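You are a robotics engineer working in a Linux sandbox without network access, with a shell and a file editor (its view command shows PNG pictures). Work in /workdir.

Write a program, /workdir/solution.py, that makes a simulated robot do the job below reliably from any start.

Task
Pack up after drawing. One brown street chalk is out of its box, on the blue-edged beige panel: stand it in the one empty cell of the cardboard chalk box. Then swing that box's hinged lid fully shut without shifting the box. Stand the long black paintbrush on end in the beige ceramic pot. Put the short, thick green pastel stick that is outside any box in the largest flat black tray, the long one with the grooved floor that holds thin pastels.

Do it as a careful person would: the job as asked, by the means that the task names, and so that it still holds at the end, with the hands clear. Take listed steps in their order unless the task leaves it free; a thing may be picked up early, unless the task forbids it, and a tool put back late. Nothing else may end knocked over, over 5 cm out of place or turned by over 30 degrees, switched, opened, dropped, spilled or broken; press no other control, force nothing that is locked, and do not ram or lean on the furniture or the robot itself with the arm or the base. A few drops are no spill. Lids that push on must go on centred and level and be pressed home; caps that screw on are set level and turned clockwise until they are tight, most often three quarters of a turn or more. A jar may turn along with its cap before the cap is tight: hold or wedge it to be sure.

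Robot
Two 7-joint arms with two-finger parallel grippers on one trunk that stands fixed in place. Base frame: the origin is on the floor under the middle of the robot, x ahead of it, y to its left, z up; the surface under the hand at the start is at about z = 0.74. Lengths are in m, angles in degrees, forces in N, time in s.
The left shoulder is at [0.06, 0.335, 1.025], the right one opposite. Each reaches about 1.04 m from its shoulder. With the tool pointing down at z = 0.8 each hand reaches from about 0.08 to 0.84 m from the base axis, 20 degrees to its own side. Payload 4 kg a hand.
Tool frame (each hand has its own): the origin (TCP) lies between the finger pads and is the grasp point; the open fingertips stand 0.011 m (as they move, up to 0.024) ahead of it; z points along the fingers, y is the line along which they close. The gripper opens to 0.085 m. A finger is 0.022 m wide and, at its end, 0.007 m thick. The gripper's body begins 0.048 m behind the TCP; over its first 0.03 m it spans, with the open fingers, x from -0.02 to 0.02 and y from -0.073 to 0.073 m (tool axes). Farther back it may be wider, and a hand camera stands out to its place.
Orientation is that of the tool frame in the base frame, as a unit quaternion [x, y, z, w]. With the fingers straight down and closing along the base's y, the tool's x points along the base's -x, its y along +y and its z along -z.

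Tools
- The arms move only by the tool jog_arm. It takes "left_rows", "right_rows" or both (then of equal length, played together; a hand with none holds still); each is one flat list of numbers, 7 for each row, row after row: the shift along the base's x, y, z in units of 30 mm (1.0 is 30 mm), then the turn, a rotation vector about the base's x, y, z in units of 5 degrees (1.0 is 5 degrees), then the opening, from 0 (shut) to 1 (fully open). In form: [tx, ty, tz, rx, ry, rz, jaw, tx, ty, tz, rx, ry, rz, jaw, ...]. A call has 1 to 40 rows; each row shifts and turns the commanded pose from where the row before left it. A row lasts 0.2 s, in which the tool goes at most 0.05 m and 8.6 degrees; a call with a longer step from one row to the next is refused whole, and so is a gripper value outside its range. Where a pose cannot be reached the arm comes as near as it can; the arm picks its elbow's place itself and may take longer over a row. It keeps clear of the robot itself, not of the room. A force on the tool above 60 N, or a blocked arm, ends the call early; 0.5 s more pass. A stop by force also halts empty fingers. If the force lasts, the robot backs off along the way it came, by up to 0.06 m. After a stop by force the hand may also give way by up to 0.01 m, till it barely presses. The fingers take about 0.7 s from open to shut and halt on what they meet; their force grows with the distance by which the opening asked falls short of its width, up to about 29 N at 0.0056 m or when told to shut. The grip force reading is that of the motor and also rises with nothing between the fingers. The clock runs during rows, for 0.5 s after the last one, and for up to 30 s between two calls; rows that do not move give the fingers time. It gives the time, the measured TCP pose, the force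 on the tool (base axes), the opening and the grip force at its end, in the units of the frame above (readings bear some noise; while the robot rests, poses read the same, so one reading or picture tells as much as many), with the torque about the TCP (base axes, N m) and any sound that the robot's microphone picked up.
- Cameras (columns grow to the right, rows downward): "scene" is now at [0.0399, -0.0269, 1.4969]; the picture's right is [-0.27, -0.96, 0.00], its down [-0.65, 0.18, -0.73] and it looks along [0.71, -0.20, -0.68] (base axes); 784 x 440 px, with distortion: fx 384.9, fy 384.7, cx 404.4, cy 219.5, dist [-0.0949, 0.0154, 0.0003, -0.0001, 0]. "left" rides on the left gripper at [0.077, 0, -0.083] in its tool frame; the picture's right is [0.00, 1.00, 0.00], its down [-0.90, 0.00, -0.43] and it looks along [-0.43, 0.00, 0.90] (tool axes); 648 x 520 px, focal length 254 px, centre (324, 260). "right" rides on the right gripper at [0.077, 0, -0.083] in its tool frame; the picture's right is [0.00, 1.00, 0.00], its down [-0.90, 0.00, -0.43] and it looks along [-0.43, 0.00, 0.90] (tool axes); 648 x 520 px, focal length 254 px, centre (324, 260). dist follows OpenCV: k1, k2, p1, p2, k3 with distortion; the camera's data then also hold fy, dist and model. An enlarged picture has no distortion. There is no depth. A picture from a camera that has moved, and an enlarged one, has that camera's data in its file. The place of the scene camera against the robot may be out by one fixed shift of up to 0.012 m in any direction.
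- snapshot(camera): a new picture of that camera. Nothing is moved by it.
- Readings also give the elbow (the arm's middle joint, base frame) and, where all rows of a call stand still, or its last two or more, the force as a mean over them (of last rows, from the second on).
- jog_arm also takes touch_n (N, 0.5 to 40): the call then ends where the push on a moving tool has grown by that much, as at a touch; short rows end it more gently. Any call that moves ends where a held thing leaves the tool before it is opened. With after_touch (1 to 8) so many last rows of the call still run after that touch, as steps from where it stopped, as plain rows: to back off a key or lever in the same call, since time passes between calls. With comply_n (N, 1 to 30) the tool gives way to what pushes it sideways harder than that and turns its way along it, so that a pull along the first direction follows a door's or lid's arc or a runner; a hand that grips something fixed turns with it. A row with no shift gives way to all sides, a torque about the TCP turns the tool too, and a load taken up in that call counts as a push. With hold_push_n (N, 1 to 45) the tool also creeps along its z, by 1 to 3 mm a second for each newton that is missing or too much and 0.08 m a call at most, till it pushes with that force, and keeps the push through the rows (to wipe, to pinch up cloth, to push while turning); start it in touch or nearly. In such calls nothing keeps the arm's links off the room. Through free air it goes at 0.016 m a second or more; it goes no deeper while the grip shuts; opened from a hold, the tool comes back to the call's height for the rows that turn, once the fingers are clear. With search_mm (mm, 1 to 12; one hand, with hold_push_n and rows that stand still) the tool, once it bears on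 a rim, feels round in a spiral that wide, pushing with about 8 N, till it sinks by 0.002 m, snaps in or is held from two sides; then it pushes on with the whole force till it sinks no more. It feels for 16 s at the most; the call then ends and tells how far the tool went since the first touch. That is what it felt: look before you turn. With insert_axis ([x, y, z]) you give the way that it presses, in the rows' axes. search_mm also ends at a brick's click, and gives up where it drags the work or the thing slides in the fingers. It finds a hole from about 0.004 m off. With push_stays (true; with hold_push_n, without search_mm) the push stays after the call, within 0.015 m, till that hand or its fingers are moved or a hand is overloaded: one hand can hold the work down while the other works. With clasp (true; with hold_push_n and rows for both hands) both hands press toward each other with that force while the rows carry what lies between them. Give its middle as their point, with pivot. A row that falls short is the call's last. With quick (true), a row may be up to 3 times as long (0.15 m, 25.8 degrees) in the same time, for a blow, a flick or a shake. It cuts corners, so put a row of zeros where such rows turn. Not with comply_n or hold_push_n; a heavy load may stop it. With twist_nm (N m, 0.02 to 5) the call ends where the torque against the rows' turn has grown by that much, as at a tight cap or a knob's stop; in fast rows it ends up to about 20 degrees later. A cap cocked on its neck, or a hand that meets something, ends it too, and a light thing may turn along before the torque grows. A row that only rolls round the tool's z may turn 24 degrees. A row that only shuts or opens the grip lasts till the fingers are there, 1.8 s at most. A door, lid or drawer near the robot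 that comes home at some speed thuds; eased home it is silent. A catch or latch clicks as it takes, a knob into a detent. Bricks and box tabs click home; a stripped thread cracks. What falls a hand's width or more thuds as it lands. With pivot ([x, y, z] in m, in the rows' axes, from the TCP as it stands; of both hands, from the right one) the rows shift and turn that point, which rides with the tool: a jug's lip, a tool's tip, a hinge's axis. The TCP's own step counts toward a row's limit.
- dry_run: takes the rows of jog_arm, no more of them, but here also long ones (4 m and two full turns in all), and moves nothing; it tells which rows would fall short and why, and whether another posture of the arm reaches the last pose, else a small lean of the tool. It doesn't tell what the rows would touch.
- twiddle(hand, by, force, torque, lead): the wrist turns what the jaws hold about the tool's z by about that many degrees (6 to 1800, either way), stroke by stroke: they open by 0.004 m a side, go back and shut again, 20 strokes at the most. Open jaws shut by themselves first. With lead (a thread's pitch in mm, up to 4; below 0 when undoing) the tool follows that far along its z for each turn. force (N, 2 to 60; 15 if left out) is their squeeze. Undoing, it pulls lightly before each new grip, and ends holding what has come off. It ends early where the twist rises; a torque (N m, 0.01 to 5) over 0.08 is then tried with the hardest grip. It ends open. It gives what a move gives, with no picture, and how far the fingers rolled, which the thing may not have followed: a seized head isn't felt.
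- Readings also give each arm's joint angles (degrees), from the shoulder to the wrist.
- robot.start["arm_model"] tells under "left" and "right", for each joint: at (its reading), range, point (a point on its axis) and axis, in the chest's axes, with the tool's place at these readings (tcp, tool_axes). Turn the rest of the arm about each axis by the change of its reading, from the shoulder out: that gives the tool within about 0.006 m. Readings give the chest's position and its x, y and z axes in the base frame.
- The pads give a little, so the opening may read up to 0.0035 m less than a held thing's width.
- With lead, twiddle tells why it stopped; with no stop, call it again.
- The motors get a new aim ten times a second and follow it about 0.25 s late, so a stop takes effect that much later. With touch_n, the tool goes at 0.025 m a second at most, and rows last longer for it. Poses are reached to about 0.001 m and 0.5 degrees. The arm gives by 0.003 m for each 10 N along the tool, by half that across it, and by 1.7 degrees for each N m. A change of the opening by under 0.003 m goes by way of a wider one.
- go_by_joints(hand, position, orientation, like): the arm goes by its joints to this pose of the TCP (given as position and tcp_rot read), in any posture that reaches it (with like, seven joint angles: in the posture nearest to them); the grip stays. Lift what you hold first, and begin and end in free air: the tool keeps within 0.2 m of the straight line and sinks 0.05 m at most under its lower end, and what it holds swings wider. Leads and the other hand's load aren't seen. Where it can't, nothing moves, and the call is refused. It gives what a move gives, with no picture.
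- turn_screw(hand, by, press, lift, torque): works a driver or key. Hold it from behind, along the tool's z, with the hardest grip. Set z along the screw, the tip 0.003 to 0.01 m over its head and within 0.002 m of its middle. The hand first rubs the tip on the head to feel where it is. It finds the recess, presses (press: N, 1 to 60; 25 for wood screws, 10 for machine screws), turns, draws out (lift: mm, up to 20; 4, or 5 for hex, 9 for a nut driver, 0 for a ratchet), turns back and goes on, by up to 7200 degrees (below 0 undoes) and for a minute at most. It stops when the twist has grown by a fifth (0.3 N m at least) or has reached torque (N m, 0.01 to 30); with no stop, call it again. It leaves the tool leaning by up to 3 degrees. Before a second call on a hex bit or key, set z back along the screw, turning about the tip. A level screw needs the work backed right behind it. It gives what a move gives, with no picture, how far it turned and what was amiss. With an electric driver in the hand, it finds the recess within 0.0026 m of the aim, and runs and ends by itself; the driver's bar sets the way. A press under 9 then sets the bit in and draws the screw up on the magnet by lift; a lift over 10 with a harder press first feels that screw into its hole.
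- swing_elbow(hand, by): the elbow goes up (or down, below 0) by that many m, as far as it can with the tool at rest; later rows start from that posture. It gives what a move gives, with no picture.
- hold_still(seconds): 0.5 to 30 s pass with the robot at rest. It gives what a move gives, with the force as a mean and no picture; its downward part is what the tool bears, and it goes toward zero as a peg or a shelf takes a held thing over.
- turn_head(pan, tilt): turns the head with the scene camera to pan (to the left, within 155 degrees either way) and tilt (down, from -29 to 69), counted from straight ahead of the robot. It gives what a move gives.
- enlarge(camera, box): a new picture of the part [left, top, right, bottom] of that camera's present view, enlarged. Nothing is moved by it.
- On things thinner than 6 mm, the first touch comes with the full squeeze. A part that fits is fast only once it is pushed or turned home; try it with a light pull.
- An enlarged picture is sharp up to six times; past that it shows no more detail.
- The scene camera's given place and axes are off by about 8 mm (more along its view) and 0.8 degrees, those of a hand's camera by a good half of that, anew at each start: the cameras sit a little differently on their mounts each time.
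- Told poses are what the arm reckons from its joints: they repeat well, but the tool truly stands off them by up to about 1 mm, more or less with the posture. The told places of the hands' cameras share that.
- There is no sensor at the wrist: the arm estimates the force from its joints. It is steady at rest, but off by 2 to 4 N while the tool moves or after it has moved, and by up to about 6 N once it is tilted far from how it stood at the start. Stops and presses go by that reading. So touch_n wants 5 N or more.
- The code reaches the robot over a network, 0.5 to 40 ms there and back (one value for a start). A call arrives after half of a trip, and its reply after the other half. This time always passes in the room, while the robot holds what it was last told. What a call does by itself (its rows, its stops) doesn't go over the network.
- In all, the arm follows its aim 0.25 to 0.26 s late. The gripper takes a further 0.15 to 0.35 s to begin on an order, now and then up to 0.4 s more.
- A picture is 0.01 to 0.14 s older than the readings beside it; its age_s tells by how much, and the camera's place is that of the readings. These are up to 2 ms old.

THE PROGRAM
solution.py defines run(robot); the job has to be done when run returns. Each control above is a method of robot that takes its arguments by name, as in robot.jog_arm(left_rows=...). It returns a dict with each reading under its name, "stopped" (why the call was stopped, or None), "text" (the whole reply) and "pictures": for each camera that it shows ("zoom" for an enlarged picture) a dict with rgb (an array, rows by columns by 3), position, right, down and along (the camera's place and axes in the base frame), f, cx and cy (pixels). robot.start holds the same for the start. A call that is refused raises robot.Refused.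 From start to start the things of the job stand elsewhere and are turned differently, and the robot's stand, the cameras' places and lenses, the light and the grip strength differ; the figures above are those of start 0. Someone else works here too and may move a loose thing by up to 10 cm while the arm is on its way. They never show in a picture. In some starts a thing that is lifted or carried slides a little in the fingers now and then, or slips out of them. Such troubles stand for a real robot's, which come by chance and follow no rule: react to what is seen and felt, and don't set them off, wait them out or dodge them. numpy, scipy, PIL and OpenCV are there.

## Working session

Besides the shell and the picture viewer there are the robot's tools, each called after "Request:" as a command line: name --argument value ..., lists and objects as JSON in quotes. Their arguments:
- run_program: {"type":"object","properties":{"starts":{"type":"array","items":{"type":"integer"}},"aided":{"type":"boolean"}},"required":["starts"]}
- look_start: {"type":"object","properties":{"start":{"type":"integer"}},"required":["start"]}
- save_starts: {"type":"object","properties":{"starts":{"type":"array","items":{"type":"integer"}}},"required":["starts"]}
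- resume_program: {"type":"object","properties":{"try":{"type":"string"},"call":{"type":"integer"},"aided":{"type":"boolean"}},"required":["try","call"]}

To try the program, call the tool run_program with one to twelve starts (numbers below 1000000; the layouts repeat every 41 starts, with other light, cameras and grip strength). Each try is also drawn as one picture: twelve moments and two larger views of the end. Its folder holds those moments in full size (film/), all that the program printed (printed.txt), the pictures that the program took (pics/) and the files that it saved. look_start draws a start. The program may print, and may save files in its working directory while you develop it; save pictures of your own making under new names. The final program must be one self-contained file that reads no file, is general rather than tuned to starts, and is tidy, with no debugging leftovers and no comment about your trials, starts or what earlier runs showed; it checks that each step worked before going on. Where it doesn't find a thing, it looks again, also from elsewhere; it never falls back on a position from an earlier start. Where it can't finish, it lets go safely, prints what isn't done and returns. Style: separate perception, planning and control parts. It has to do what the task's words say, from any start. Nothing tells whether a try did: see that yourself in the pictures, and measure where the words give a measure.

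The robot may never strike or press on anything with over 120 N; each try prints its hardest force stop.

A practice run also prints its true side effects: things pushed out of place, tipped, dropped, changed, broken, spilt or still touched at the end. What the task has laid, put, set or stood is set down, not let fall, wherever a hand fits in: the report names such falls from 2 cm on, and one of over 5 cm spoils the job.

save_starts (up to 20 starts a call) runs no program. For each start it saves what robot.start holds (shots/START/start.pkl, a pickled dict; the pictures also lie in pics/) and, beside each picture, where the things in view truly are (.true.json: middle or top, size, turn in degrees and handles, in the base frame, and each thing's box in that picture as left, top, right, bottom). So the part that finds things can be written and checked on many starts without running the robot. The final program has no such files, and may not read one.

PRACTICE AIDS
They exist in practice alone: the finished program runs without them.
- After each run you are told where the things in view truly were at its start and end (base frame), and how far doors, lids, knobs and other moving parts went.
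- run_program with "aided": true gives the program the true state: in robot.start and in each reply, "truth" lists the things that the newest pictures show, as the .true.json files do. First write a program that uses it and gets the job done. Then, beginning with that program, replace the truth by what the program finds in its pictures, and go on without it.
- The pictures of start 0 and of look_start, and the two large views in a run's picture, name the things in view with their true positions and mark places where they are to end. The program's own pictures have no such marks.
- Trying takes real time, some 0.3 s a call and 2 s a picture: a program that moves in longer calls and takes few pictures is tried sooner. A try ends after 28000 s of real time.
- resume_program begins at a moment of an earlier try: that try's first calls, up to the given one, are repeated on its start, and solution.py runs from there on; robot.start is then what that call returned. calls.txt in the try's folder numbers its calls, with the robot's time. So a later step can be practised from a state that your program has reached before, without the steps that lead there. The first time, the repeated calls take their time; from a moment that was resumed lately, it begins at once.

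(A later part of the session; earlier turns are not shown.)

View /tmp/m.png

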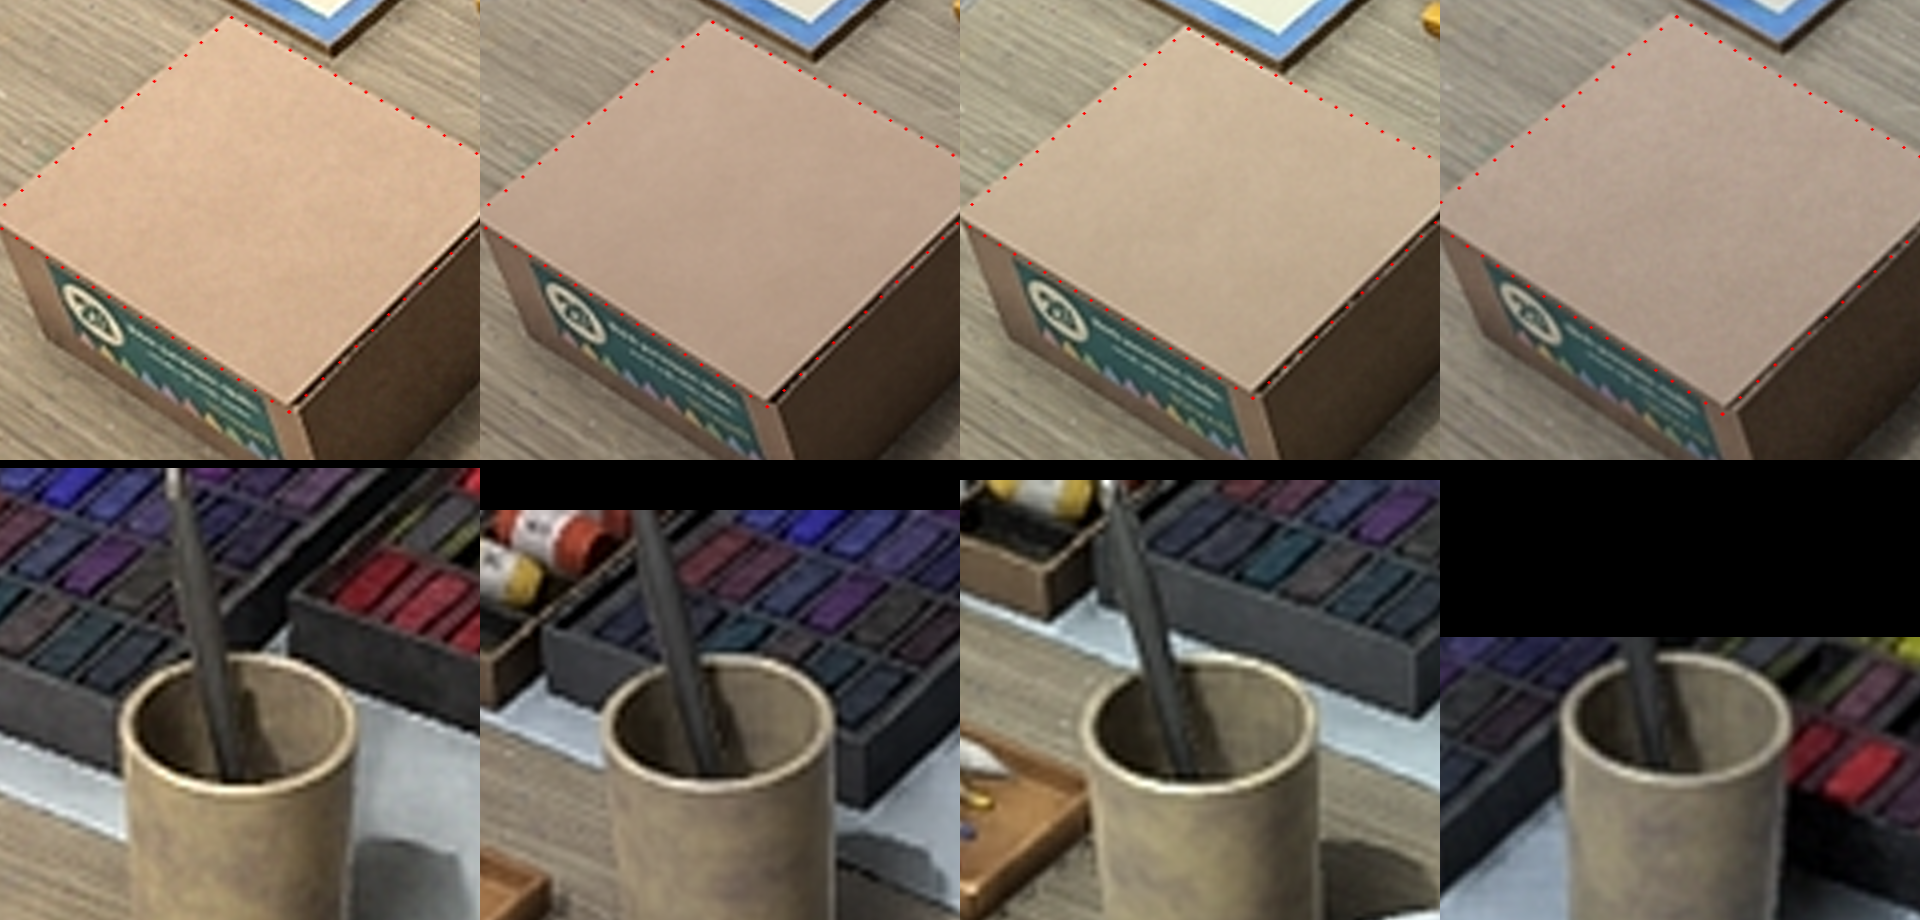

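```bash
cd /workdir/dev; ls; wc -l src/*.py; cat src/00_head.py src/10_geometry.py
```

```text
aided.py
base.py
build.py
m.py
mont.py
pk.py
plantest.py
pt.py
src
t.py
tab.py
   46 src/00_head.py
  197 src/10_geometry.py
  111 src/20_views.py
  171 src/21_outlines.py
   87 src/22_box.py
  123 src/23_rods.py
   90 src/24_desk.py
   26 src/25_scene.py
  243 src/30_planning.py
  178 src/35_grasps.py
  110 src/40_control.py
   46 src/45_eyes.py
  214 src/50_task.py
 1642 total
"""Pack up after drawing: chalk into its box, lid shut, brush into the pot, green pastel into the tray.

The parts of this file, in order: measures, geometry, perception (pictures to places), planning
(places to arm paths), control (paths to robot calls) and the task's steps.
Lengths are in metres and angles in degrees; places are in the robot's base frame.
"""
import itertools
from dataclasses import dataclass, replace

import cv2
import numpy as np
from scipy import ndimage
from scipy.optimize import least_squares
from scipy.spatial.transform import Rotation

# ======================================================================================
# Measures of the things and of the hand
# ======================================================================================

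DESK_Z = 0.74
PANEL_Z = 0.749
WORK_AREA = (0.25, 1.25, -0.75, 0.60)       # x from, x to, y from, y to

CHALK_LENGTH, CHALK_RADIUS, CHALK_BEVEL = 0.0707, 0.0125, 0.0008
STICK_LENGTH, STICK_RADIUS = 0.038, 0.007
BRUSH_LENGTH, BRUSH_RADIUS = 0.22, 0.006

BOX_WIDTH, BOX_DEPTH, BOX_WALL = 0.15, 0.116, 0.002
BOX_COLUMNS, BOX_ROWS = 5, 4
CELL_PITCH, DIVIDER_THICKNESS = (0.0293, 0.0282), 0.0013
BOX_FLOOR_Z, DIVIDER_Z, CHALK_TOP_Z, BOX_RIM_Z = 0.743, 0.8029, 0.8132, 0.815
HINGE_Z, LID_LENGTH = 0.816, 0.119

POT_RADIUS, POT_BORE = 0.0365, 0.032
POT_FLOOR_Z, POT_RIM_Z = 0.745, 0.835

BOWL_RADIUS, BOWL_RIM_Z = 0.076, 0.80
SHARPENER_RADIUS, SHARPENER_TOP_Z = 0.062, 0.862
BOTTLE_RADIUS, BOTTLE_TOP_Z = 0.06, 1.0
TRAY_FLOOR_Z = 0.752

FULL_OPENING = 0.085
PAD_HALF_WIDTH, PAD_THICKNESS, PAD_LENGTH = 0.011, 0.007, 0.0375

UP = np.array([0.0, 0.0, 1.0])


# ======================================================================================
# Geometry
# ======================================================================================

def unit(vector):
    return np.asarray(vector, float) / np.linalg.norm(vector)


def level(heading):
    """The level unit vector that has this heading."""
    return np.array([np.cos(np.radians(heading)), np.sin(np.radians(heading)), 0.0])


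def heading_of(vector):
    return np.degrees(np.arctan2(vector[1], vector[0]))


def wrapped(angle, period=360.0):
    return (angle + period / 2) % period - period / 2


def angle_between(a, b):
    return np.degrees(np.arctan2(np.linalg.norm(np.cross(a, b)), np.dot(a, b)))


def turn(vector):
    """The matrix of a rotation vector given in degrees."""
    return cv2.Rodrigues(np.radians(np.asarray(vector, float)))[0]


def turn_vector(matrix):
    return Rotation.from_matrix(matrix).as_rotvec(degrees=True)


def swing(a, b):
    """The rotation vector of the smallest turn from direction a to direction b."""
    axis = np.cross(a, b)
    return axis / max(np.linalg.norm(axis), 1e-12) * angle_between(a, b)


def aim(heading, dip, camera_up):
    """Tool axes for fingers that point along a heading, dipped below level, and close level."""
    ahead, sin, cos = level(heading), np.sin(np.radians(dip)), np.cos(np.radians(dip))
    z = ahead * cos - UP * sin
    x = (ahead * sin + UP * cos) * (1 if camera_up else -1)
    return np.column_stack([x, np.cross(z, x), z])


def fingertip_lead(opening):
    """How far the fingertips stand ahead of the TCP."""
    return 0.024 - 0.013 * (opening / FULL_OPENING) ** 2.6


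@dataclass
class Pose:
    p: np.ndarray
    R: np.ndarray

    def moved(self, shift):
        return Pose(self.p + shift, self.R)

    def raised(self, height):
        return self.moved(UP * height)

    def apply(self, points):
        return np.asarray(points) @ self.R.T + self.p

    def inverse(self):
        return Pose(-self.R.T @ self.p, self.R.T)

    def __matmul__(self, other):
        return Pose(self.apply(other.p), self.R @ other.R)

    def gap_to(self, other):
        """Distance and angle to another pose."""
        return np.linalg.norm(other.p - self.p), np.linalg.norm(turn_vector(other.R @ self.R.T))


@dataclass
class Rod:
    """A chalk, a pastel stick or a brush; a brush's axis points to its bristles."""
    centre: np.ndarray
    axis: np.ndarray
    length: float
    radius: float

    @staticmethod
    def between(start, end, radius):
        return Rod((start + end) / 2, unit(end - start), np.linalg.norm(end - start), radius)

    def at(self, distance):
        return self.centre + np.multiply.outer(distance, self.axis)

    def carried(self, pose):
        return replace(self, centre=pose.apply(self.centre), axis=pose.R @ self.axis)

    def towards(self, direction):
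        """The same rod, its axis turned end for end if it points against the direction."""
        return replace(self, axis=self.axis if self.axis @ direction >= 0 else -self.axis)

    @property
    def tilt(self):
        return abs(90 - angle_between(self.axis, UP))

    @property
    def foot_z(self):
        sin = abs(self.axis[2])
        return self.centre[2] - sin * self.length / 2 - np.sqrt(max(1 - sin * sin, 0)) * self.radius

    def surface(self, rings=2, spokes=48):
        side = unit(np.cross(self.axis, UP if abs(self.axis[2]) < 0.9 else level(0)))
        angles = np.linspace(0, 2 * np.pi, spokes, endpoint=False)[:, None]
        ring = self.radius * (np.cos(angles) * side + np.sin(angles) * np.cross(self.axis, side))
        middles = self.at(np.linspace(-0.5, 0.5, rings) * self.length)
        return (middles[:, None] + ring).reshape(-1, 3)


@dataclass
class Box:
    """The chalk box. Its own x runs along the hinge, its y to the hinge's side, its z is height."""
    pose: Pose
    lid_angle: float = 100.0
    empty_cell: tuple = None

    @staticmethod
    def cell_xy(column, row):
        return (column - (BOX_COLUMNS - 1) / 2) * CELL_PITCH[0], (row - (BOX_ROWS - 1) / 2) * CELL_PITCH[1]

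    @staticmethod
    def cells():
        return list(itertools.product(range(BOX_COLUMNS), range(BOX_ROWS)))

    @property
    def back(self):
        return self.pose.R[:, 1]

    @property
    def middle(self):
        return self.pose.apply([0, 0, CHALK_TOP_Z])

    def cell_point(self, z):
        return self.pose.apply([*self.cell_xy(*self.empty_cell), z])

    def corners(self, margin=0.0):
        x, y = BOX_WIDTH / 2 + margin, BOX_DEPTH / 2 + margin
        return self.pose.apply([[-x, -y, BOX_RIM_Z], [x, -y, BOX_RIM_Z], [x, y, BOX_RIM_Z], [-x, y, BOX_RIM_Z]])

    def chalks(self):
        return [Rod(self.pose.apply([*self.cell_xy(*cell), CHALK_TOP_Z - CHALK_LENGTH / 2]), UP, CHALK_LENGTH, CHALK_RADIUS)
                for cell in self.cells() if cell != self.empty_cell]

    def lid_point(self, along, radius, angle, off=0.0):
        """A point `radius` from the hinge and `off` outside the lid's face, with the lid at `angle`."""
        sin, cos = np.sin(np.radians(angle)), np.cos(np.radians(angle))
        local = np.broadcast_arrays(along, BOX_DEPTH / 2 - radius * cos + off * sin,
                                    HINGE_Z + radius * sin + off * cos)
        return self.pose.apply(np.stack(local, -1))

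    def covers(self, point, margin=0.0):
        x, y, _ = self.pose.inverse().apply(point)
        return abs(x) < BOX_WIDTH / 2 + margin and abs(y) < BOX_DEPTH / 2 + margin


@dataclass
class Grid:
    """A level grid of square cells; rows run along y and columns along x."""
    x0: float
    y0: float
    shape: tuple
    cell: float

    @staticmethod
    def over(x0, x1, y0, y1, cell):
        return Grid(x0, y0, (round((y1 - y0) / cell) + 1, round((x1 - x0) / cell) + 1), cell)

    @staticmethod
    def around(point, reach, cell):
        return Grid.over(point[0] - reach, point[0] + reach, point[1] - reach, point[1] + reach, cell)

    def point(self, column, row, z):
        return np.stack(np.broadcast_arrays(self.x0 + column * self.cell, self.y0 + row * self.cell, z), -1)

    def points(self, z):
        rows, columns = np.indices(self.shape)
        return self.point(columns, rows, z)

    def index(self, points):
        points = np.asarray(points)
        rows = np.rint((points[..., 1] - self.y0) / self.cell).astype(int)
        columns = np.rint((points[..., 0] - self.x0) / self.cell).astype(int)
        return np.clip(rows, 0, self.shape[0] - 1), np.clip(columns, 0, self.shape[1] - 1)

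    def disc(self, radius):
        size = 2 * round(radius / self.cell) + 1
        return cv2.getStructuringElement(cv2.MORPH_ELLIPSE, (size, size))
```

```bash
cd /workdir/dev; cat src/20_views.py src/21_outlines.py
```

```text
# ======================================================================================
# Perception: pictures
# ======================================================================================

# How far a camera may be from its told pose: shifts and turns in its own axes.
SCENE_CAMERA_SPREAD = [0.007, 0.007, 0.01, 0.6, 0.6, 0.6]
HAND_CAMERA_SPREAD = [0.003, 0.003, 0.005, 0.3, 0.3, 0.3]


@dataclass
class View:
    """A picture with its camera, whose x is the picture's right, y its down and z the line of sight."""
    rgb: np.ndarray
    camera: Pose
    focal: np.ndarray
    centre: np.ndarray
    radial: tuple = (0.0, 0.0)
    desk: np.ndarray = None     # the bare desk's colour in this camera

    @staticmethod
    def of(picture):
        axes = np.column_stack([picture["right"], picture["down"], picture["along"]])
        return View(np.asarray(picture["rgb"]), Pose(np.array(picture["position"]), Rotation.from_matrix(axes).as_matrix()),
                    np.array([picture["f"], picture.get("fy", picture["f"])]), np.array([picture["cx"], picture["cy"]]),
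                    tuple(picture.get("dist", (0.0, 0.0))[:2]))

    def nudged(self, values):
        """The view with its camera shifted by three values and turned by three more, in its own axes."""
        return replace(self, camera=self.camera @ Pose(values[:3], turn(values[3:6])))

    def project(self, points):
        """Pixel (column, row) of each point; far outside the picture for what the lens can't see."""
        local = (np.asarray(points) - self.camera.p) @ self.camera.R
        flat = local[..., :2] / np.maximum(local[..., 2:], 1e-6)
        square = np.minimum((flat ** 2).sum(-1, keepdims=True), 4.0)
        return self.centre - 0.5 + self.focal * flat * (1 + self.radial[0] * square + self.radial[1] * square ** 2)

    def shows(self, points, border=1.0):
        pixels = self.project(points)
        return ((pixels > border) & (pixels < np.array(self.rgb.shape[1::-1]) - 1 - border)).all(-1)

    def sample(self, points, image=None):
        return sample_pixels(self.rgb if image is None else image, self.project(points))

    def tones(self, colours):
        """Lightness, redness and blueness of colours, as logarithms against those of the desk."""
        red, green, blue = np.moveaxis(np.log((colours + 3.0) / (self.desk + 3.0)), -1, 0)
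        return (red + green + blue) / 3, red - green, blue - green

    def pixel_size(self, point):
        return np.linalg.norm(point - self.camera.p) / self.focal[0]

    def flat(self, grid, z):
        """The colours of the picture, laid flat on a grid at a height; black where the picture ends."""
        points = grid.points(z)
        blur = max(grid.cell / self.pixel_size(points.mean((0, 1))) / 2.5, 0.5)
        colours = self.sample(points, cv2.GaussianBlur(self.rgb.astype(np.float32), (0, 0), blur))
        return colours * self.shows(points)[..., None]

    def painted(self, grid, z, paint):
        return paint(*self.tones(self.flat(grid, z)))


def sample_pixels(image, pixels):
    """The image's values at an array of rows by columns of (column, row) places."""
    return cv2.remap(image, np.clip(pixels, -1e4, 1e4).astype(np.float32), None, cv2.INTER_LINEAR,
                     borderMode=cv2.BORDER_REPLICATE)


def desk_colour(view, points):
    """The usual colour at points that mostly lie on the bare desk; dark things in front of it are left out."""
    colours = view.sample(points[None, view.shows(points)])[0].astype(float)
    light = colours.mean(1)
    return np.median(colours[light > 0.55 * np.percentile(light, 80)], axis=0)


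# Paints: tests on the tones of a picture.

def desk_wood(light, red, blue):
    return (abs(red) < 0.07) & (abs(blue) < 0.09) & (light > -0.55) & (light < 0.3)


def plain_ground(light, red, blue):
    """The desk or the panel, also in shadow or glare."""
    return (abs(red) < 0.16) & (blue > -0.2) & (blue < 0.1 + np.maximum(light, 0) / 2) & (light > -0.8)


def chalk_brown(light, red, blue):
    return (red > 0.16) & (red < 0.8) & (blue < 0.03) & (blue > -0.9 * red - 0.04) & (light < 0.3)


def pastel_green(light, red, blue):
    return (red < -0.35) & (blue < -0.1) & (light > -1.8)


def pot_beige(light, red, blue):
    return (red > -0.07) & (red < 0.2) & (blue > -0.4) & (blue < 0.07) & (light > -1.6)


def sharpener_teal(light, red, blue):
    return (red < -0.35) & (blue > -0.03) & (blue < 0.3) & (light > -1.8)


def bottle_blue(light, red, blue):
    return (red < -0.4) & (blue > 0.5) & (light > -1.8) & (light < -0.2)


def tray_black(light, red, blue):
    return (light < -0.6) & (abs(red + 0.1) < 0.2) & (abs(blue - 0.15) < 0.25)


# ======================================================================================
# Perception: fitting outlines to pictures
# ======================================================================================

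@dataclass
class Outline:
    """Points on a model's lines, with the direction along the line and across it at each.

    Across the line the picture gets brighter ("rise"), has a thin bright line ("ridge") or just changes ("step").
    If there is a `paint`, the tones before the line have to pass that test.
    """
    points: np.ndarray
    along: np.ndarray
    across: np.ndarray
    look: str
    paint: object = None

    @staticmethod
    def of_lines(lines, look, spacing=0.003):
        """From (start, end, across) straight lines."""
        parts = []
        for start, end, across in np.array(lines, float):
            count = max(round(np.linalg.norm(end - start) / spacing), 2)
            points = start + np.outer((np.arange(count) + 0.5) / count, end - start)
            parts.append(np.broadcast_arrays(points, unit(end - start), across))
        return Outline(*np.concatenate(parts, axis=1), look)

    def carried(self, pose):
        return replace(self, points=pose.apply(self.points), along=self.along @ pose.R.T, across=self.across @ pose.R.T)


def locate(view, outline, reach):
    """Looks up to `reach` across the outline for its lines.

    Gives the pixels found, the normals there scaled to metres a pixel, and the contrast.
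    """
    pixels = view.project(outline.points)
    tangent = view.project(outline.points + 1e-4 * outline.along) - pixels
    tangent /= np.linalg.norm(tangent, axis=1, keepdims=True) + 1e-12
    normal = tangent[:, ::-1] * [1, -1]
    normal *= np.where(((view.project(outline.points + 1e-4 * outline.across) - pixels) * normal).sum(1) < 0, -1, 1)[:, None]
    size = np.linalg.norm(outline.points - view.camera.p, axis=1, keepdims=True) / view.focal[0]
    span = max(reach / np.median(size), 2.0)
    offsets = np.arange(-np.ceil(span) - 5, np.ceil(span) + 5.1, 0.5)
    places = pixels[:, None] + offsets[:, None] * normal[:, None]
    colours = np.mean([sample_pixels(view.rgb, places + side * tangent[:, None]) for side in (-2, -1, 0, 1, 2)], axis=0)
    profile = np.sqrt(colours + 8.0)
    if outline.look == "ridge":
        width = max(1.2 * DIVIDER_THICKNESS / np.median(size), 2.0)
        response = -ndimage.gaussian_filter1d(profile.mean(2), width, axis=1, order=2) * width ** 2 * 2
    else:
        slope = ndimage.gaussian_filter1d(profile, 2.0, axis=1, order=1) * 5
        response = slope.mean(2) if outline.look == "rise" else np.linalg.norm(slope, axis=2) / 3 ** 0.5
    peaks = (response == ndimage.maximum_filter1d(response, 3, axis=1)) & (abs(offsets) <= span)
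    if outline.paint:
        painted = outline.paint(*view.tones(colours))
        peaks &= np.roll(painted, 5, axis=1) & np.roll(painted, 9, axis=1)
    best = np.clip(np.argmax(peaks * response * (1 - 0.5 * (offsets / span) ** 2), axis=1), 1, len(offsets) - 2)
    rows = np.arange(len(best))
    before, top, after = (response[rows, best + step] for step in (-1, 0, 1))
    shift = offsets[best] + 0.25 * (before - after) / np.minimum(before - 2 * top + after, -1e-6)
    return pixels + shift[:, None] * normal, normal * size, top * peaks[rows, best] * view.shows(outline.points, 4)


def fit_outlines(model, spreads, reaches, noise=0.0003):
    """Fits the parameters of model(parameters) -> [(view, outline, seen)] from zero, each within about its spread.

    Gives the parameters and the share of the outline that is met by a line in the picture.
    """
    spreads = np.array(spreads, float)
    scaled = np.zeros(len(spreads))
    for reach in reaches:
        found = [(locate(view, outline, reach), seen(view, outline)) for view, outline, seen in model(scaled * spreads)]
        masks = [visible & (contrast > 0.35) for (_, _, contrast), visible in found]

        def misses(values):
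            return np.concatenate([((view.project(outline.points) - pixels) * normal).sum(1)[mask] for (view, outline, _),
                                   ((pixels, normal, _), _), mask in zip(model(values * spreads), found, masks)])

        scale = max(reach / 4, noise)
        for _ in range(3):
            miss = misses(scaled)
            slopes = np.column_stack([(misses(scaled + step) - miss) / 0.01 for step in 0.01 * np.eye(len(scaled))])
            for _ in range(4):
                weights = 0.15 / (scale ** 2 + miss ** 2)
                change = -np.linalg.solve(slopes.T @ (slopes * weights[:, None]) + np.eye(len(scaled)),
                                          slopes.T @ (weights * miss) + scaled)
                scaled, miss = scaled + change, miss + slopes @ change
    return scaled * spreads, (abs(miss) < 2 * noise).sum() / max(sum(visible.sum() for _, visible in found), 1)


def hidden(view, points, rods):
    """Which points lie behind one of the rods, as the camera sees them."""
    mask = np.zeros(len(points), bool)
    for rod in rods:
        start, end = points - rod.centre, view.camera.p - rod.centre
        high, rise = start @ rod.axis, (end - start) @ rod.axis
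        flat, run = start - np.outer(high, rod.axis), end - start - np.outer(rise, rod.axis)
        passes = np.sort((np.array([[-0.5], [0.5]]) * rod.length - high) / np.where(abs(rise) < 1e-9, 1e-9, rise), axis=0)
        nearest = np.clip(-(flat * run).sum(1) / (run * run).sum(1), *np.clip(passes, 0, 1))
        mask |= (passes[1] > 0) & (np.linalg.norm(flat + nearest[:, None] * run, axis=1) < rod.radius + 0.001)
    return mask


def rod_outline(rod, eye, paint):
    """The silhouette of a round rod as seen from a point."""
    away = eye - rod.centre
    flat = away - rod.axis * (away @ rod.axis)
    front, side = unit(flat), unit(np.cross(rod.axis, flat))
    graze = np.arccos(min(rod.radius / np.linalg.norm(flat), 1.0))
    parts = []
    for sign in (-1, 1):
        outward = np.cos(graze) * front + sign * np.sin(graze) * side
        parts.append(np.broadcast_arrays(rod.at(np.linspace(-0.45, 0.45, 36) * rod.length) + rod.radius * outward, rod.axis, outward))
    for sign in (-1, 1):
        face_seen = (eye - rod.at(sign * rod.length / 2)) @ rod.axis * sign > 0
        angles = np.linspace(-1, 1, 11)[:, None] + np.pi * face_seen
        outward = np.cos(angles) * front + np.sin(angles) * side
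        parts.append(np.broadcast_arrays(rod.at(sign * rod.length / 2) + rod.radius * outward,
                                         np.cross(rod.axis, outward), sign * rod.axis))
    return Outline(*np.concatenate(parts, axis=1), "step", paint)


def all_seen(view, outline):
    return view.shows(outline.points, 4)


def finger_blockers(tool, opening):
    """Rods that stand for the fingers and their links where these hide something."""
    half, lead = opening / 2, fingertip_lead(opening)
    limbs = [([0, half + 0.011, lead], [0, half + 0.011, lead - 0.04], 0.0105),
             ([0, half + 0.02, lead - 0.03], [0, 0.055, -0.08], 0.019)]
    return [Rod.between(*tool.apply(np.array([a, b]) * [1, side, 1]), radius) for a, b, radius in limbs for side in (1, -1)]


def fit_chalk(views, chalk, spreads, reaches):
    """Fits the chalk's place and direction to its silhouettes. Gives the chalk and how well it fits."""
    def placed(values):
        return replace(chalk, centre=chalk.centre + values[:3], axis=turn(values[3:]) @ chalk.axis)

    def model(values):
        seen = replace(placed(values), length=CHALK_LENGTH - 2 * CHALK_BEVEL, radius=CHALK_RADIUS + 0.0001)
        return [(view, rod_outline(seen, view.camera.p, chalk_brown), all_seen) for view in views]

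    values, share = fit_outlines(model, spreads, reaches)
    return placed(values), share


def finger_outline():
    """The silhouette of the wide open fingertips as the hand's camera sees them, in the tool frame."""
    x, inner, outer, tip = 0.0094, FULL_OPENING / 2, FULL_OPENING / 2 + 0.0082, fingertip_lead(FULL_OPENING)
    lines = (([x, inner, tip], [x, outer, tip], [0, 0, 1]),
             ([x - 0.001, inner, tip], [0.002 - x, inner, tip], [0, 0, 1]),
             ([-x, inner, tip - 0.003], [-x, inner, tip - 0.032], [-1, 0, 0]),
             ([x, outer, tip], [x, outer, tip - 0.009], [0, 1, 0]))
    return Outline.of_lines([np.array(line) * [1, side, 1] for side in (1, -1) for line in lines], "rise", 0.001)


def fit_camera_to_fingers(view, tool):
    """The view with the hand's camera where the wide open fingertips show it to be, and how well they fit."""
    fingers = finger_outline().carried(tool)
    light = cv2.GaussianBlur(np.log(view.rgb.mean(2, dtype=np.float32) + 10), (0, 0), 1.2)
    ticks = np.arange(-0.0135, 0.014, 0.0015)
    shifts = np.array(list(itertools.product(ticks, repeat=3)))[:, None]
    outside, inside = (view.sample(fingers.points + side * fingers.across - shifts, light) for side in (0.0015, -0.0015))
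    rough = replace(view, camera=view.camera.moved(shifts[np.clip(outside - inside, -1, 1).mean(1).argmax(), 0]))
    values, share = fit_outlines(lambda values: [(rough.nudged(values), fingers, all_seen)],
                                 HAND_CAMERA_SPREAD, (0.002, 0.0015, 0.001))
    return rough.nudged(values), share
```

```bash
cd /workdir/dev; cat src/22_box.py src/23_rods.py
```

```text
# ======================================================================================
# Perception: the chalk box
# ======================================================================================

def edge_field(image):
    """Edge strength up to 1 at each pixel, as a complex number whose angle is twice the edge's normal."""
    soft = cv2.GaussianBlur(np.sqrt(image + 8), (0, 0), 0.7)
    slope = cv2.Sobel(soft, cv2.CV_32F, 1, 0) + 1j * cv2.Sobel(soft, cv2.CV_32F, 0, 1)
    field = (slope ** 2).mean(2)
    return field / (abs(field) + 4.0)


def ring_response(field, radius):
    """How well the edges round each pixel form a circle of this radius in pixels; 1 at best."""
    ticks = np.arange(-int(radius) - 3, int(radius) + 4)
    offset = ticks + 1j * ticks[:, None]
    weight = np.exp(-(abs(offset) - radius) ** 2 / 1.5)
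    kernel = weight / weight.sum() * np.exp(2j * np.angle(offset))
    return sum(cv2.filter2D(part(field).astype(np.float32), -1, part(kernel).astype(np.float32)) for part in (np.real, np.imag))


def find_open_box(view, grid):
    """The box whose cells best cover round chalk tops, or None. Its hinge is taken to face away from the camera."""
    discs = np.clip(ring_response(edge_field(view.flat(grid, CHALK_TOP_Z)), CHALK_RADIUS / grid.cell), 0, 0.45)
    discs = cv2.GaussianBlur(cv2.dilate(discs, grid.disc(0.002)), (0, 0), 0.001 / grid.cell)
    pad = int(BOX_WIDTH / grid.cell)
    padded = np.pad(discs, pad)
    cells = np.array([[*Box.cell_xy(*cell), 0] for cell in Box.cells()])
    best = (0.0, None)
    for heading in np.arange(0, 180, 2.0):
        R = turn(UP * heading)
        offsets = pad + np.rint(cells @ R.T / grid.cell).astype(int)
        score = sum(padded[row:row + grid.shape[0], column:column + grid.shape[1]] for column, row, _ in offsets) / len(cells)
        row, column = np.unravel_index(score.argmax(), score.shape)
        if score[row, column] > best[0]:
            best = score[row, column], Pose(grid.point(column, row, 0.0), R)
    score, pose = best
    if score < 0.2:
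        return None
    return Box(pose if pose.R[:, 1] @ (pose.p - view.camera.p) > 0 else pose @ Pose(np.zeros(3), turn(UP * 180)))


def box_outlines():
    """The inner edge of the box's rim, and the top of its dividers."""
    x, y = BOX_WIDTH / 2 - BOX_WALL, BOX_DEPTH / 2 - BOX_WALL
    rim = [line for side in (-1, 1) for line in (
        ([-x, side * y, BOX_RIM_Z], [x, side * y, BOX_RIM_Z], [0, side, 0]),
        ([side * x, -y, BOX_RIM_Z], [side * x, y, BOX_RIM_Z], [side, 0, 0]))]
    xs, ys = Box.cell_xy(np.arange(1, BOX_COLUMNS) - 0.5, np.arange(1, BOX_ROWS) - 0.5)
    dividers = ([([at, -y, DIVIDER_Z], [at, y, DIVIDER_Z], [1, 0, 0]) for at in xs]
                + [([-x, at, DIVIDER_Z], [x, at, DIVIDER_Z], [0, 1, 0]) for at in ys])
    return Outline.of_lines(rim, "rise"), Outline.of_lines(dividers, "ridge", 0.002)


def seen_over_rim(view, box, points):
    rays = view.camera.p - points
    at_rim = box.pose.inverse().apply(points + rays * (BOX_RIM_Z - points[:, 2:]) / rays[:, 2:])
    return (abs(at_rim[:, :2]) < np.array([BOX_WIDTH, BOX_DEPTH]) / 2 - BOX_WALL - 0.002).all(1) & view.shows(points, 4)


def fit_box(view, box, camera_spread, box_spread=(0.02, 0.02, 5.0), blockers=()):
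    """Fits both the camera and the box to the rim and the dividers. Gives the view, the box and how well they fit."""
    rim, dividers = box_outlines()

    def placed(values):
        return view.nudged(values), replace(box, pose=box.pose @ Pose(np.r_[values[6:8], 0], turn(UP * values[8])))

    def model(values):
        moved, shifted = placed(values)
        return [(moved, rim.carried(shifted.pose),
                 lambda _, line: moved.shows(line.points, 4) & ~hidden(moved, line.points, blockers)),
                (moved, dividers.carried(shifted.pose),
                 lambda _, line: seen_over_rim(moved, shifted, line.points)
                 & ~hidden(moved, line.points, [*blockers, *shifted.chalks()]))]

    values, share = fit_outlines(model, [*camera_spread, *box_spread], (0.005, 0.003, 0.002, 0.0012, 0.001))
    return *placed(values), share


def chalk_tops(view, box):
    """For each cell of the box, how well a chalk's round top shows in it; about 0.5 and more where there is one."""
    grid = Grid.around(box.middle, 0.11, 0.0008)
    rings = ring_response(edge_field(view.flat(grid, CHALK_TOP_Z)), (CHALK_RADIUS - CHALK_BEVEL / 2) / grid.cell)
    rings = cv2.dilate(rings, grid.disc(0.0025))
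    return {cell: float(rings[grid.index(box.pose.apply([*Box.cell_xy(*cell), 0]))]) for cell in Box.cells()}


# ======================================================================================
# Perception: things that lie flat
# ======================================================================================

def peaks(score, grid, spacing, least):
    """The (row, column) of the score's highest peaks above `least`, best first and `spacing` apart."""
    score = score.astype(np.float32)
    while score.max() > least:
        row, column = np.unravel_index(score.argmax(), score.shape)
        yield row, column
        cv2.circle(score, (int(column), int(row)), round(spacing / grid.cell), float(least), -1)


def match_stencil(layers, grid, headings):
    """How well a stencil fits at each cell of the grid, and at which of the headings.

    Each layer is a flat image with its strips (weight, start, end, inner, outer): a strip runs from start to end
    along the stencil, from inner to outer on both sides of it, and adds the image's mean there times its weight.
    The layers' scores are multiplied, so all of them have to fit.
    """
    reach = max(np.hypot(max(-start, end), outer) for _, strips in layers for _, start, end, _, outer in strips)
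    ticks = np.arange(-int(reach / grid.cell) - 1, int(reach / grid.cell) + 2) * grid.cell

    def within(values, low, high):
        return np.clip(np.minimum(values - low, high - values) / grid.cell + 0.5, 0, 1)

    best, best_heading = np.full(grid.shape, -np.inf), np.zeros(grid.shape)
    for heading in headings:
        cos, sin, _ = level(heading)
        along, across = cos * ticks + sin * ticks[:, None], abs(cos * ticks[:, None] - sin * ticks)
        score = 1.0
        for image, strips in layers:
            shapes = [(weight, within(along, start, end) * within(across, inner or -1.0, outer))
                      for weight, start, end, inner, outer in strips]
            kernel = sum(weight * shape / shape.sum() for weight, shape in shapes).astype(np.float32)
            score = score * np.maximum(cv2.filter2D(image.astype(np.float32), -1, kernel, borderType=cv2.BORDER_CONSTANT), 0)
        best_heading[score > best] = heading
        best = np.maximum(best, score)
    return best, best_heading


def patch_layers(body, clear, length, width, gap):
    """A stencil for a patch of `body` that has `clear` beside it and beyond its ends."""
    end, side, border = length / 2, width / 2, gap + 0.007
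    return [(body, [(1.0, -end, end, 0, side)]),
            (clear, [(1.0, -end, end, side + gap, side + border)]),
            (clear, [(0.5, end + gap, end + border, 0, side), (0.5, -end - border, -end - gap, 0, side)])]


def chalk_layers(view, grid, floor):
    tones = view.tones(view.flat(grid, floor + CHALK_RADIUS))
    brown = chalk_brown(*tones)
    return patch_layers(brown, ~brown * (0.6 + 0.4 * plain_ground(*tones)), CHALK_LENGTH, 2 * CHALK_RADIUS, 0.003)


def stick_layers(view, grid, floor):
    """Where the stick's outline at its top overlaps that at its foot, there is its footprint."""
    green = np.logical_and(*(view.painted(grid, floor + share * STICK_RADIUS, pastel_green) for share in (0.2, 1.8)))
    return patch_layers(green, ~green, STICK_LENGTH, 2 * STICK_RADIUS, 0.001)


def brush_layers(view, grid, floor):
    """The handle is a thin dark line on plain ground, with tan bristles a little beyond its thick end."""
    colours = view.flat(grid, floor + BRUSH_RADIUS - 0.001)
    light, red, blue = view.tones(colours)
    ground = view.tones(cv2.morphologyEx(colours, cv2.MORPH_CLOSE, grid.disc(0.011)))
    tan = np.clip((red - blue) / 0.6, 0, 1)
    dark = np.clip((ground[0] - light) / 0.5, 0, 1) * plain_ground(*ground) * (1 - tan)
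    return [(dark, [(1.0, -0.108, -0.03, 0, 0.002), (-1.0, -0.108, -0.03, 0.009, 0.015), (-0.3, -0.125, -0.11, 0, 0.002)]),
            (dark, [(1.0, -0.03, 0.05, 0, 0.004), (-1.0, -0.03, 0.05, 0.012, 0.018)]),
            (tan, [(1.0, 0.081, 0.106, 0, 0.002), (-0.4, 0.081, 0.106, 0.006, 0.01), (-0.6, 0.055, 0.079, 0, 0.002)])]


@dataclass
class Kind:
    """A kind of rod, and how it looks when it lies flat."""
    name: str
    length: float
    radius: float
    layers: object
    least_score: float

    @property
    def heading_step(self):
        return min(np.degrees(0.012 / self.length), 10)

    def lying(self, place, heading, floor):
        return Rod(np.r_[place[:2], floor + self.radius], level(heading), self.length, self.radius)


CHALK = Kind("chalk", CHALK_LENGTH, CHALK_RADIUS, chalk_layers, 0.4)
BRUSH = Kind("brush", BRUSH_LENGTH, BRUSH_RADIUS, brush_layers, 0.2)
STICK = Kind("stick", STICK_LENGTH, STICK_RADIUS, stick_layers, 0.4)


def lying_candidates(view, kind, grid, floor, allowed=True):
    """Rough guesses at a rod of this kind that lies on allowed cells of the grid, the likeliest first."""
    score, headings = match_stencil(kind.layers(view, grid, floor)[:2], grid, np.arange(0, 180, kind.heading_step))
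    return [kind.lying(grid.point(column, row, floor), headings[row, column], floor)
            for row, column in itertools.islice(peaks(score * allowed, grid, kind.length / 2, kind.least_score / 2), 4)]


def measure_lying(view, kind, guess):
    """The rod near a rough guess, or None if the picture shows no such thing there."""
    floor = guess.foot_z
    grid = Grid.around(guess.centre, 0.8 * kind.length + 0.02, 0.0004 + kind.length / 300)
    headings = heading_of(guess.axis) + np.linspace(-1, 1, 11) * kind.heading_step
    score, headings = match_stencil(kind.layers(view, grid, floor), grid, np.r_[headings, headings + 180] if kind is BRUSH else headings)
    global SCORE
    SCORE = score.max()
    for row, column in peaks(score, grid, kind.length, kind.least_score):
        return kind.lying(grid.point(column, row, floor), headings[row, column], floor)
    return None


def measure_chalk(view, guess):
    """Fits the lying chalk's silhouette from close by; its size in the picture tells what it lies on."""
    seen, share = fit_chalk([view], guess, [0.01] * 3 + [0.01, 0.01, 6], (0.005, 0.003, 0.002, 0.0012, 0.001))
    if share < 0.5:
        return None
    return CHALK.lying(seen.centre, heading_of(seen.axis), min((DESK_Z, PANEL_Z), key=lambda z: abs(seen.foot_z - z)))
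```

```bash
cd /workdir/dev; cat src/24_desk.py src/25_scene.py
```

```text
# ======================================================================================
# Perception: the desk and what stands on it
# ======================================================================================

DESK_GRID = Grid.over(*WORK_AREA, 0.002)


def largest_blob(mask):
    labels, count = ndimage.label(mask)
    return labels == 1 + np.bincount(labels.ravel(), minlength=2)[1:].argmax()


def convex_cover(mask):
    cover = np.zeros(mask.shape, np.uint8)
    if mask.any():
        cv2.fillConvexPoly(cover, cv2.convexHull(cv2.findNonZero(mask.astype(np.uint8))), 1)
    return cover > 0


def room_in(mask, grid):
    """How far each cell of a mask is from the nearest cell outside it."""
    return ndimage.distance_transform_edt(np.pad(mask, 1))[1:-1, 1:-1] * grid.cell


def bare_desk(view):
    """The cells of the desk grid where the wood is seen."""
    wood = cv2.medianBlur(view.painted(DESK_GRID, DESK_Z, desk_wood).astype(np.uint8), 5) > 0
    return wood & convex_cover(largest_blob(wood))


def beside_box(view, box, grid, z):
    """The cells of the grid that the box and its lid don't hide."""
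    corners = box.corners(0.004)
    lid = box.lid_point(np.array([-0.52, 0.52]) * BOX_WIDTH, LID_LENGTH, box.lid_angle)
    outline = view.project(np.vstack([corners, corners - UP * (BOX_RIM_Z - DESK_Z), lid]))
    free = np.ones(view.rgb.shape[:2], np.uint8)
    cv2.fillConvexPoly(free, cv2.convexHull(np.rint(np.clip(outline, -3000, 3000)).astype(np.int32)), 0)
    return view.sample(grid.points(z), free) > 0


def find_pot(view, grid):
    """The middle of the pot's rim: two rings, one in the other, round a beige inside. None if it isn't seen."""
    colours = view.flat(grid, POT_RIM_Z)
    field = edge_field(colours)
    disc = grid.disc(POT_BORE - 0.004).astype(np.float32)
    beige = cv2.filter2D(pot_beige(*view.tones(colours)).astype(np.float32), -1, disc / disc.sum())
    score = (ring_response(field, POT_RADIUS / grid.cell) + ring_response(field, POT_BORE / grid.cell)) / 2 * np.minimum(2 * beige, 1)
    global SCORE
    SCORE = [round(float(score[k]), 2) for k in itertools.islice(peaks(score, grid, 0.05, 0), 2)]
    return next((grid.point(column, row, POT_RIM_Z) for row, column in peaks(score, grid, POT_RADIUS, 0.35)), None)


def find_bowl(view):
    score = ring_response(edge_field(view.flat(DESK_GRID, BOWL_RIM_Z)), BOWL_RADIUS / DESK_GRID.cell)
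    global SCORE
    SCORE = [round(float(score[k]), 2) for k in itertools.islice(peaks(score, DESK_GRID, 0.05, 0), 2)]
    return next((DESK_GRID.point(column, row, BOWL_RIM_Z) for row, column in peaks(score, DESK_GRID, BOWL_RADIUS, 0.5)), None)


def find_upright(view, paint, top):
    """The middle of the largest thing of one colour that reaches from the desk up to `top`, or None."""
    masks = [cv2.morphologyEx(view.painted(DESK_GRID, z, paint).astype(np.uint8), cv2.MORPH_OPEN, DESK_GRID.disc(0.002))
             for z in (DESK_Z + 0.01, top)]
    footprint = np.logical_and(*(convex_cover(largest_blob(mask)) for mask in masks))
    if footprint.sum() * DESK_GRID.cell ** 2 < 0.025 ** 2:
        return None
    return DESK_GRID.points(top)[footprint].mean(0)


def black_patches(view, allowed):
    """The middles of the largest black patches at the height of a tray's floor."""
    black = cv2.medianBlur(view.painted(DESK_GRID, TRAY_FLOOR_Z, tray_black).astype(np.uint8), 5)
    room = room_in((black > 0) & allowed, DESK_GRID)
    return [DESK_GRID.point(column, row, TRAY_FLOOR_Z) for row, column in itertools.islice(peaks(room, DESK_GRID, 0.1, 0.018), 6)]


def free_grooves(view, grid):
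    """Where the black floor shows close parallel grooves with nothing in them, and the grooves' heading."""
    light, red, blue = view.tones(view.flat(grid, TRAY_FLOOR_Z))
    black = cv2.medianBlur(tray_black(light, red, blue).astype(np.uint8), 5) > 0
    fine = cv2.GaussianBlur(light, (0, 0), 0.0007 / grid.cell) - cv2.GaussianBlur(light, (0, 0), 0.003 / grid.cell)
    field = (np.gradient(fine, axis=1) + 1j * np.gradient(fine, axis=0)) ** 2
    field *= black / (abs(field) + 1e-4)
    grain = np.angle(field.sum())
    parallel = cv2.GaussianBlur(np.real(field * np.exp(-1j * grain)), (0, 0), 0.004 / grid.cell)
    global SCORE
    SCORE = parallel
    return black & (parallel > 0.5), np.degrees(grain) / 2 + 90


@dataclass
class Scene:
    box: Box = None
    chalk: Rod = None
    brush: Rod = None
    stick: Rod = None
    pot: np.ndarray = None
    tray: Pose = None
    bowl: np.ndarray = None
    sharpener: np.ndarray = None
    clutter: np.ndarray = None

    def columns(self):
        known = [(self.pot, POT_RADIUS, POT_RIM_Z), (self.bowl, 0.07, 0.805), (self.sharpener, 0.07, 0.865)]
        return [column for column in known if column[0] is not None]

    def spots_to_shun(self):
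        return [] if self.bowl is None else [(self.bowl, 0.08)]

    def clutter_under(self, points, rod):
        """The share of the points that stand over something other than the bare desk and the rod."""
        along = np.clip((points - rod.centre) @ rod.axis, -rod.length / 2, rod.length / 2)
        apart = np.linalg.norm((points - rod.at(along))[:, :2], axis=1) > rod.radius + 0.012
        return float((self.clutter[DESK_GRID.index(points)] & apart).mean()) if len(points) else 0.0
```

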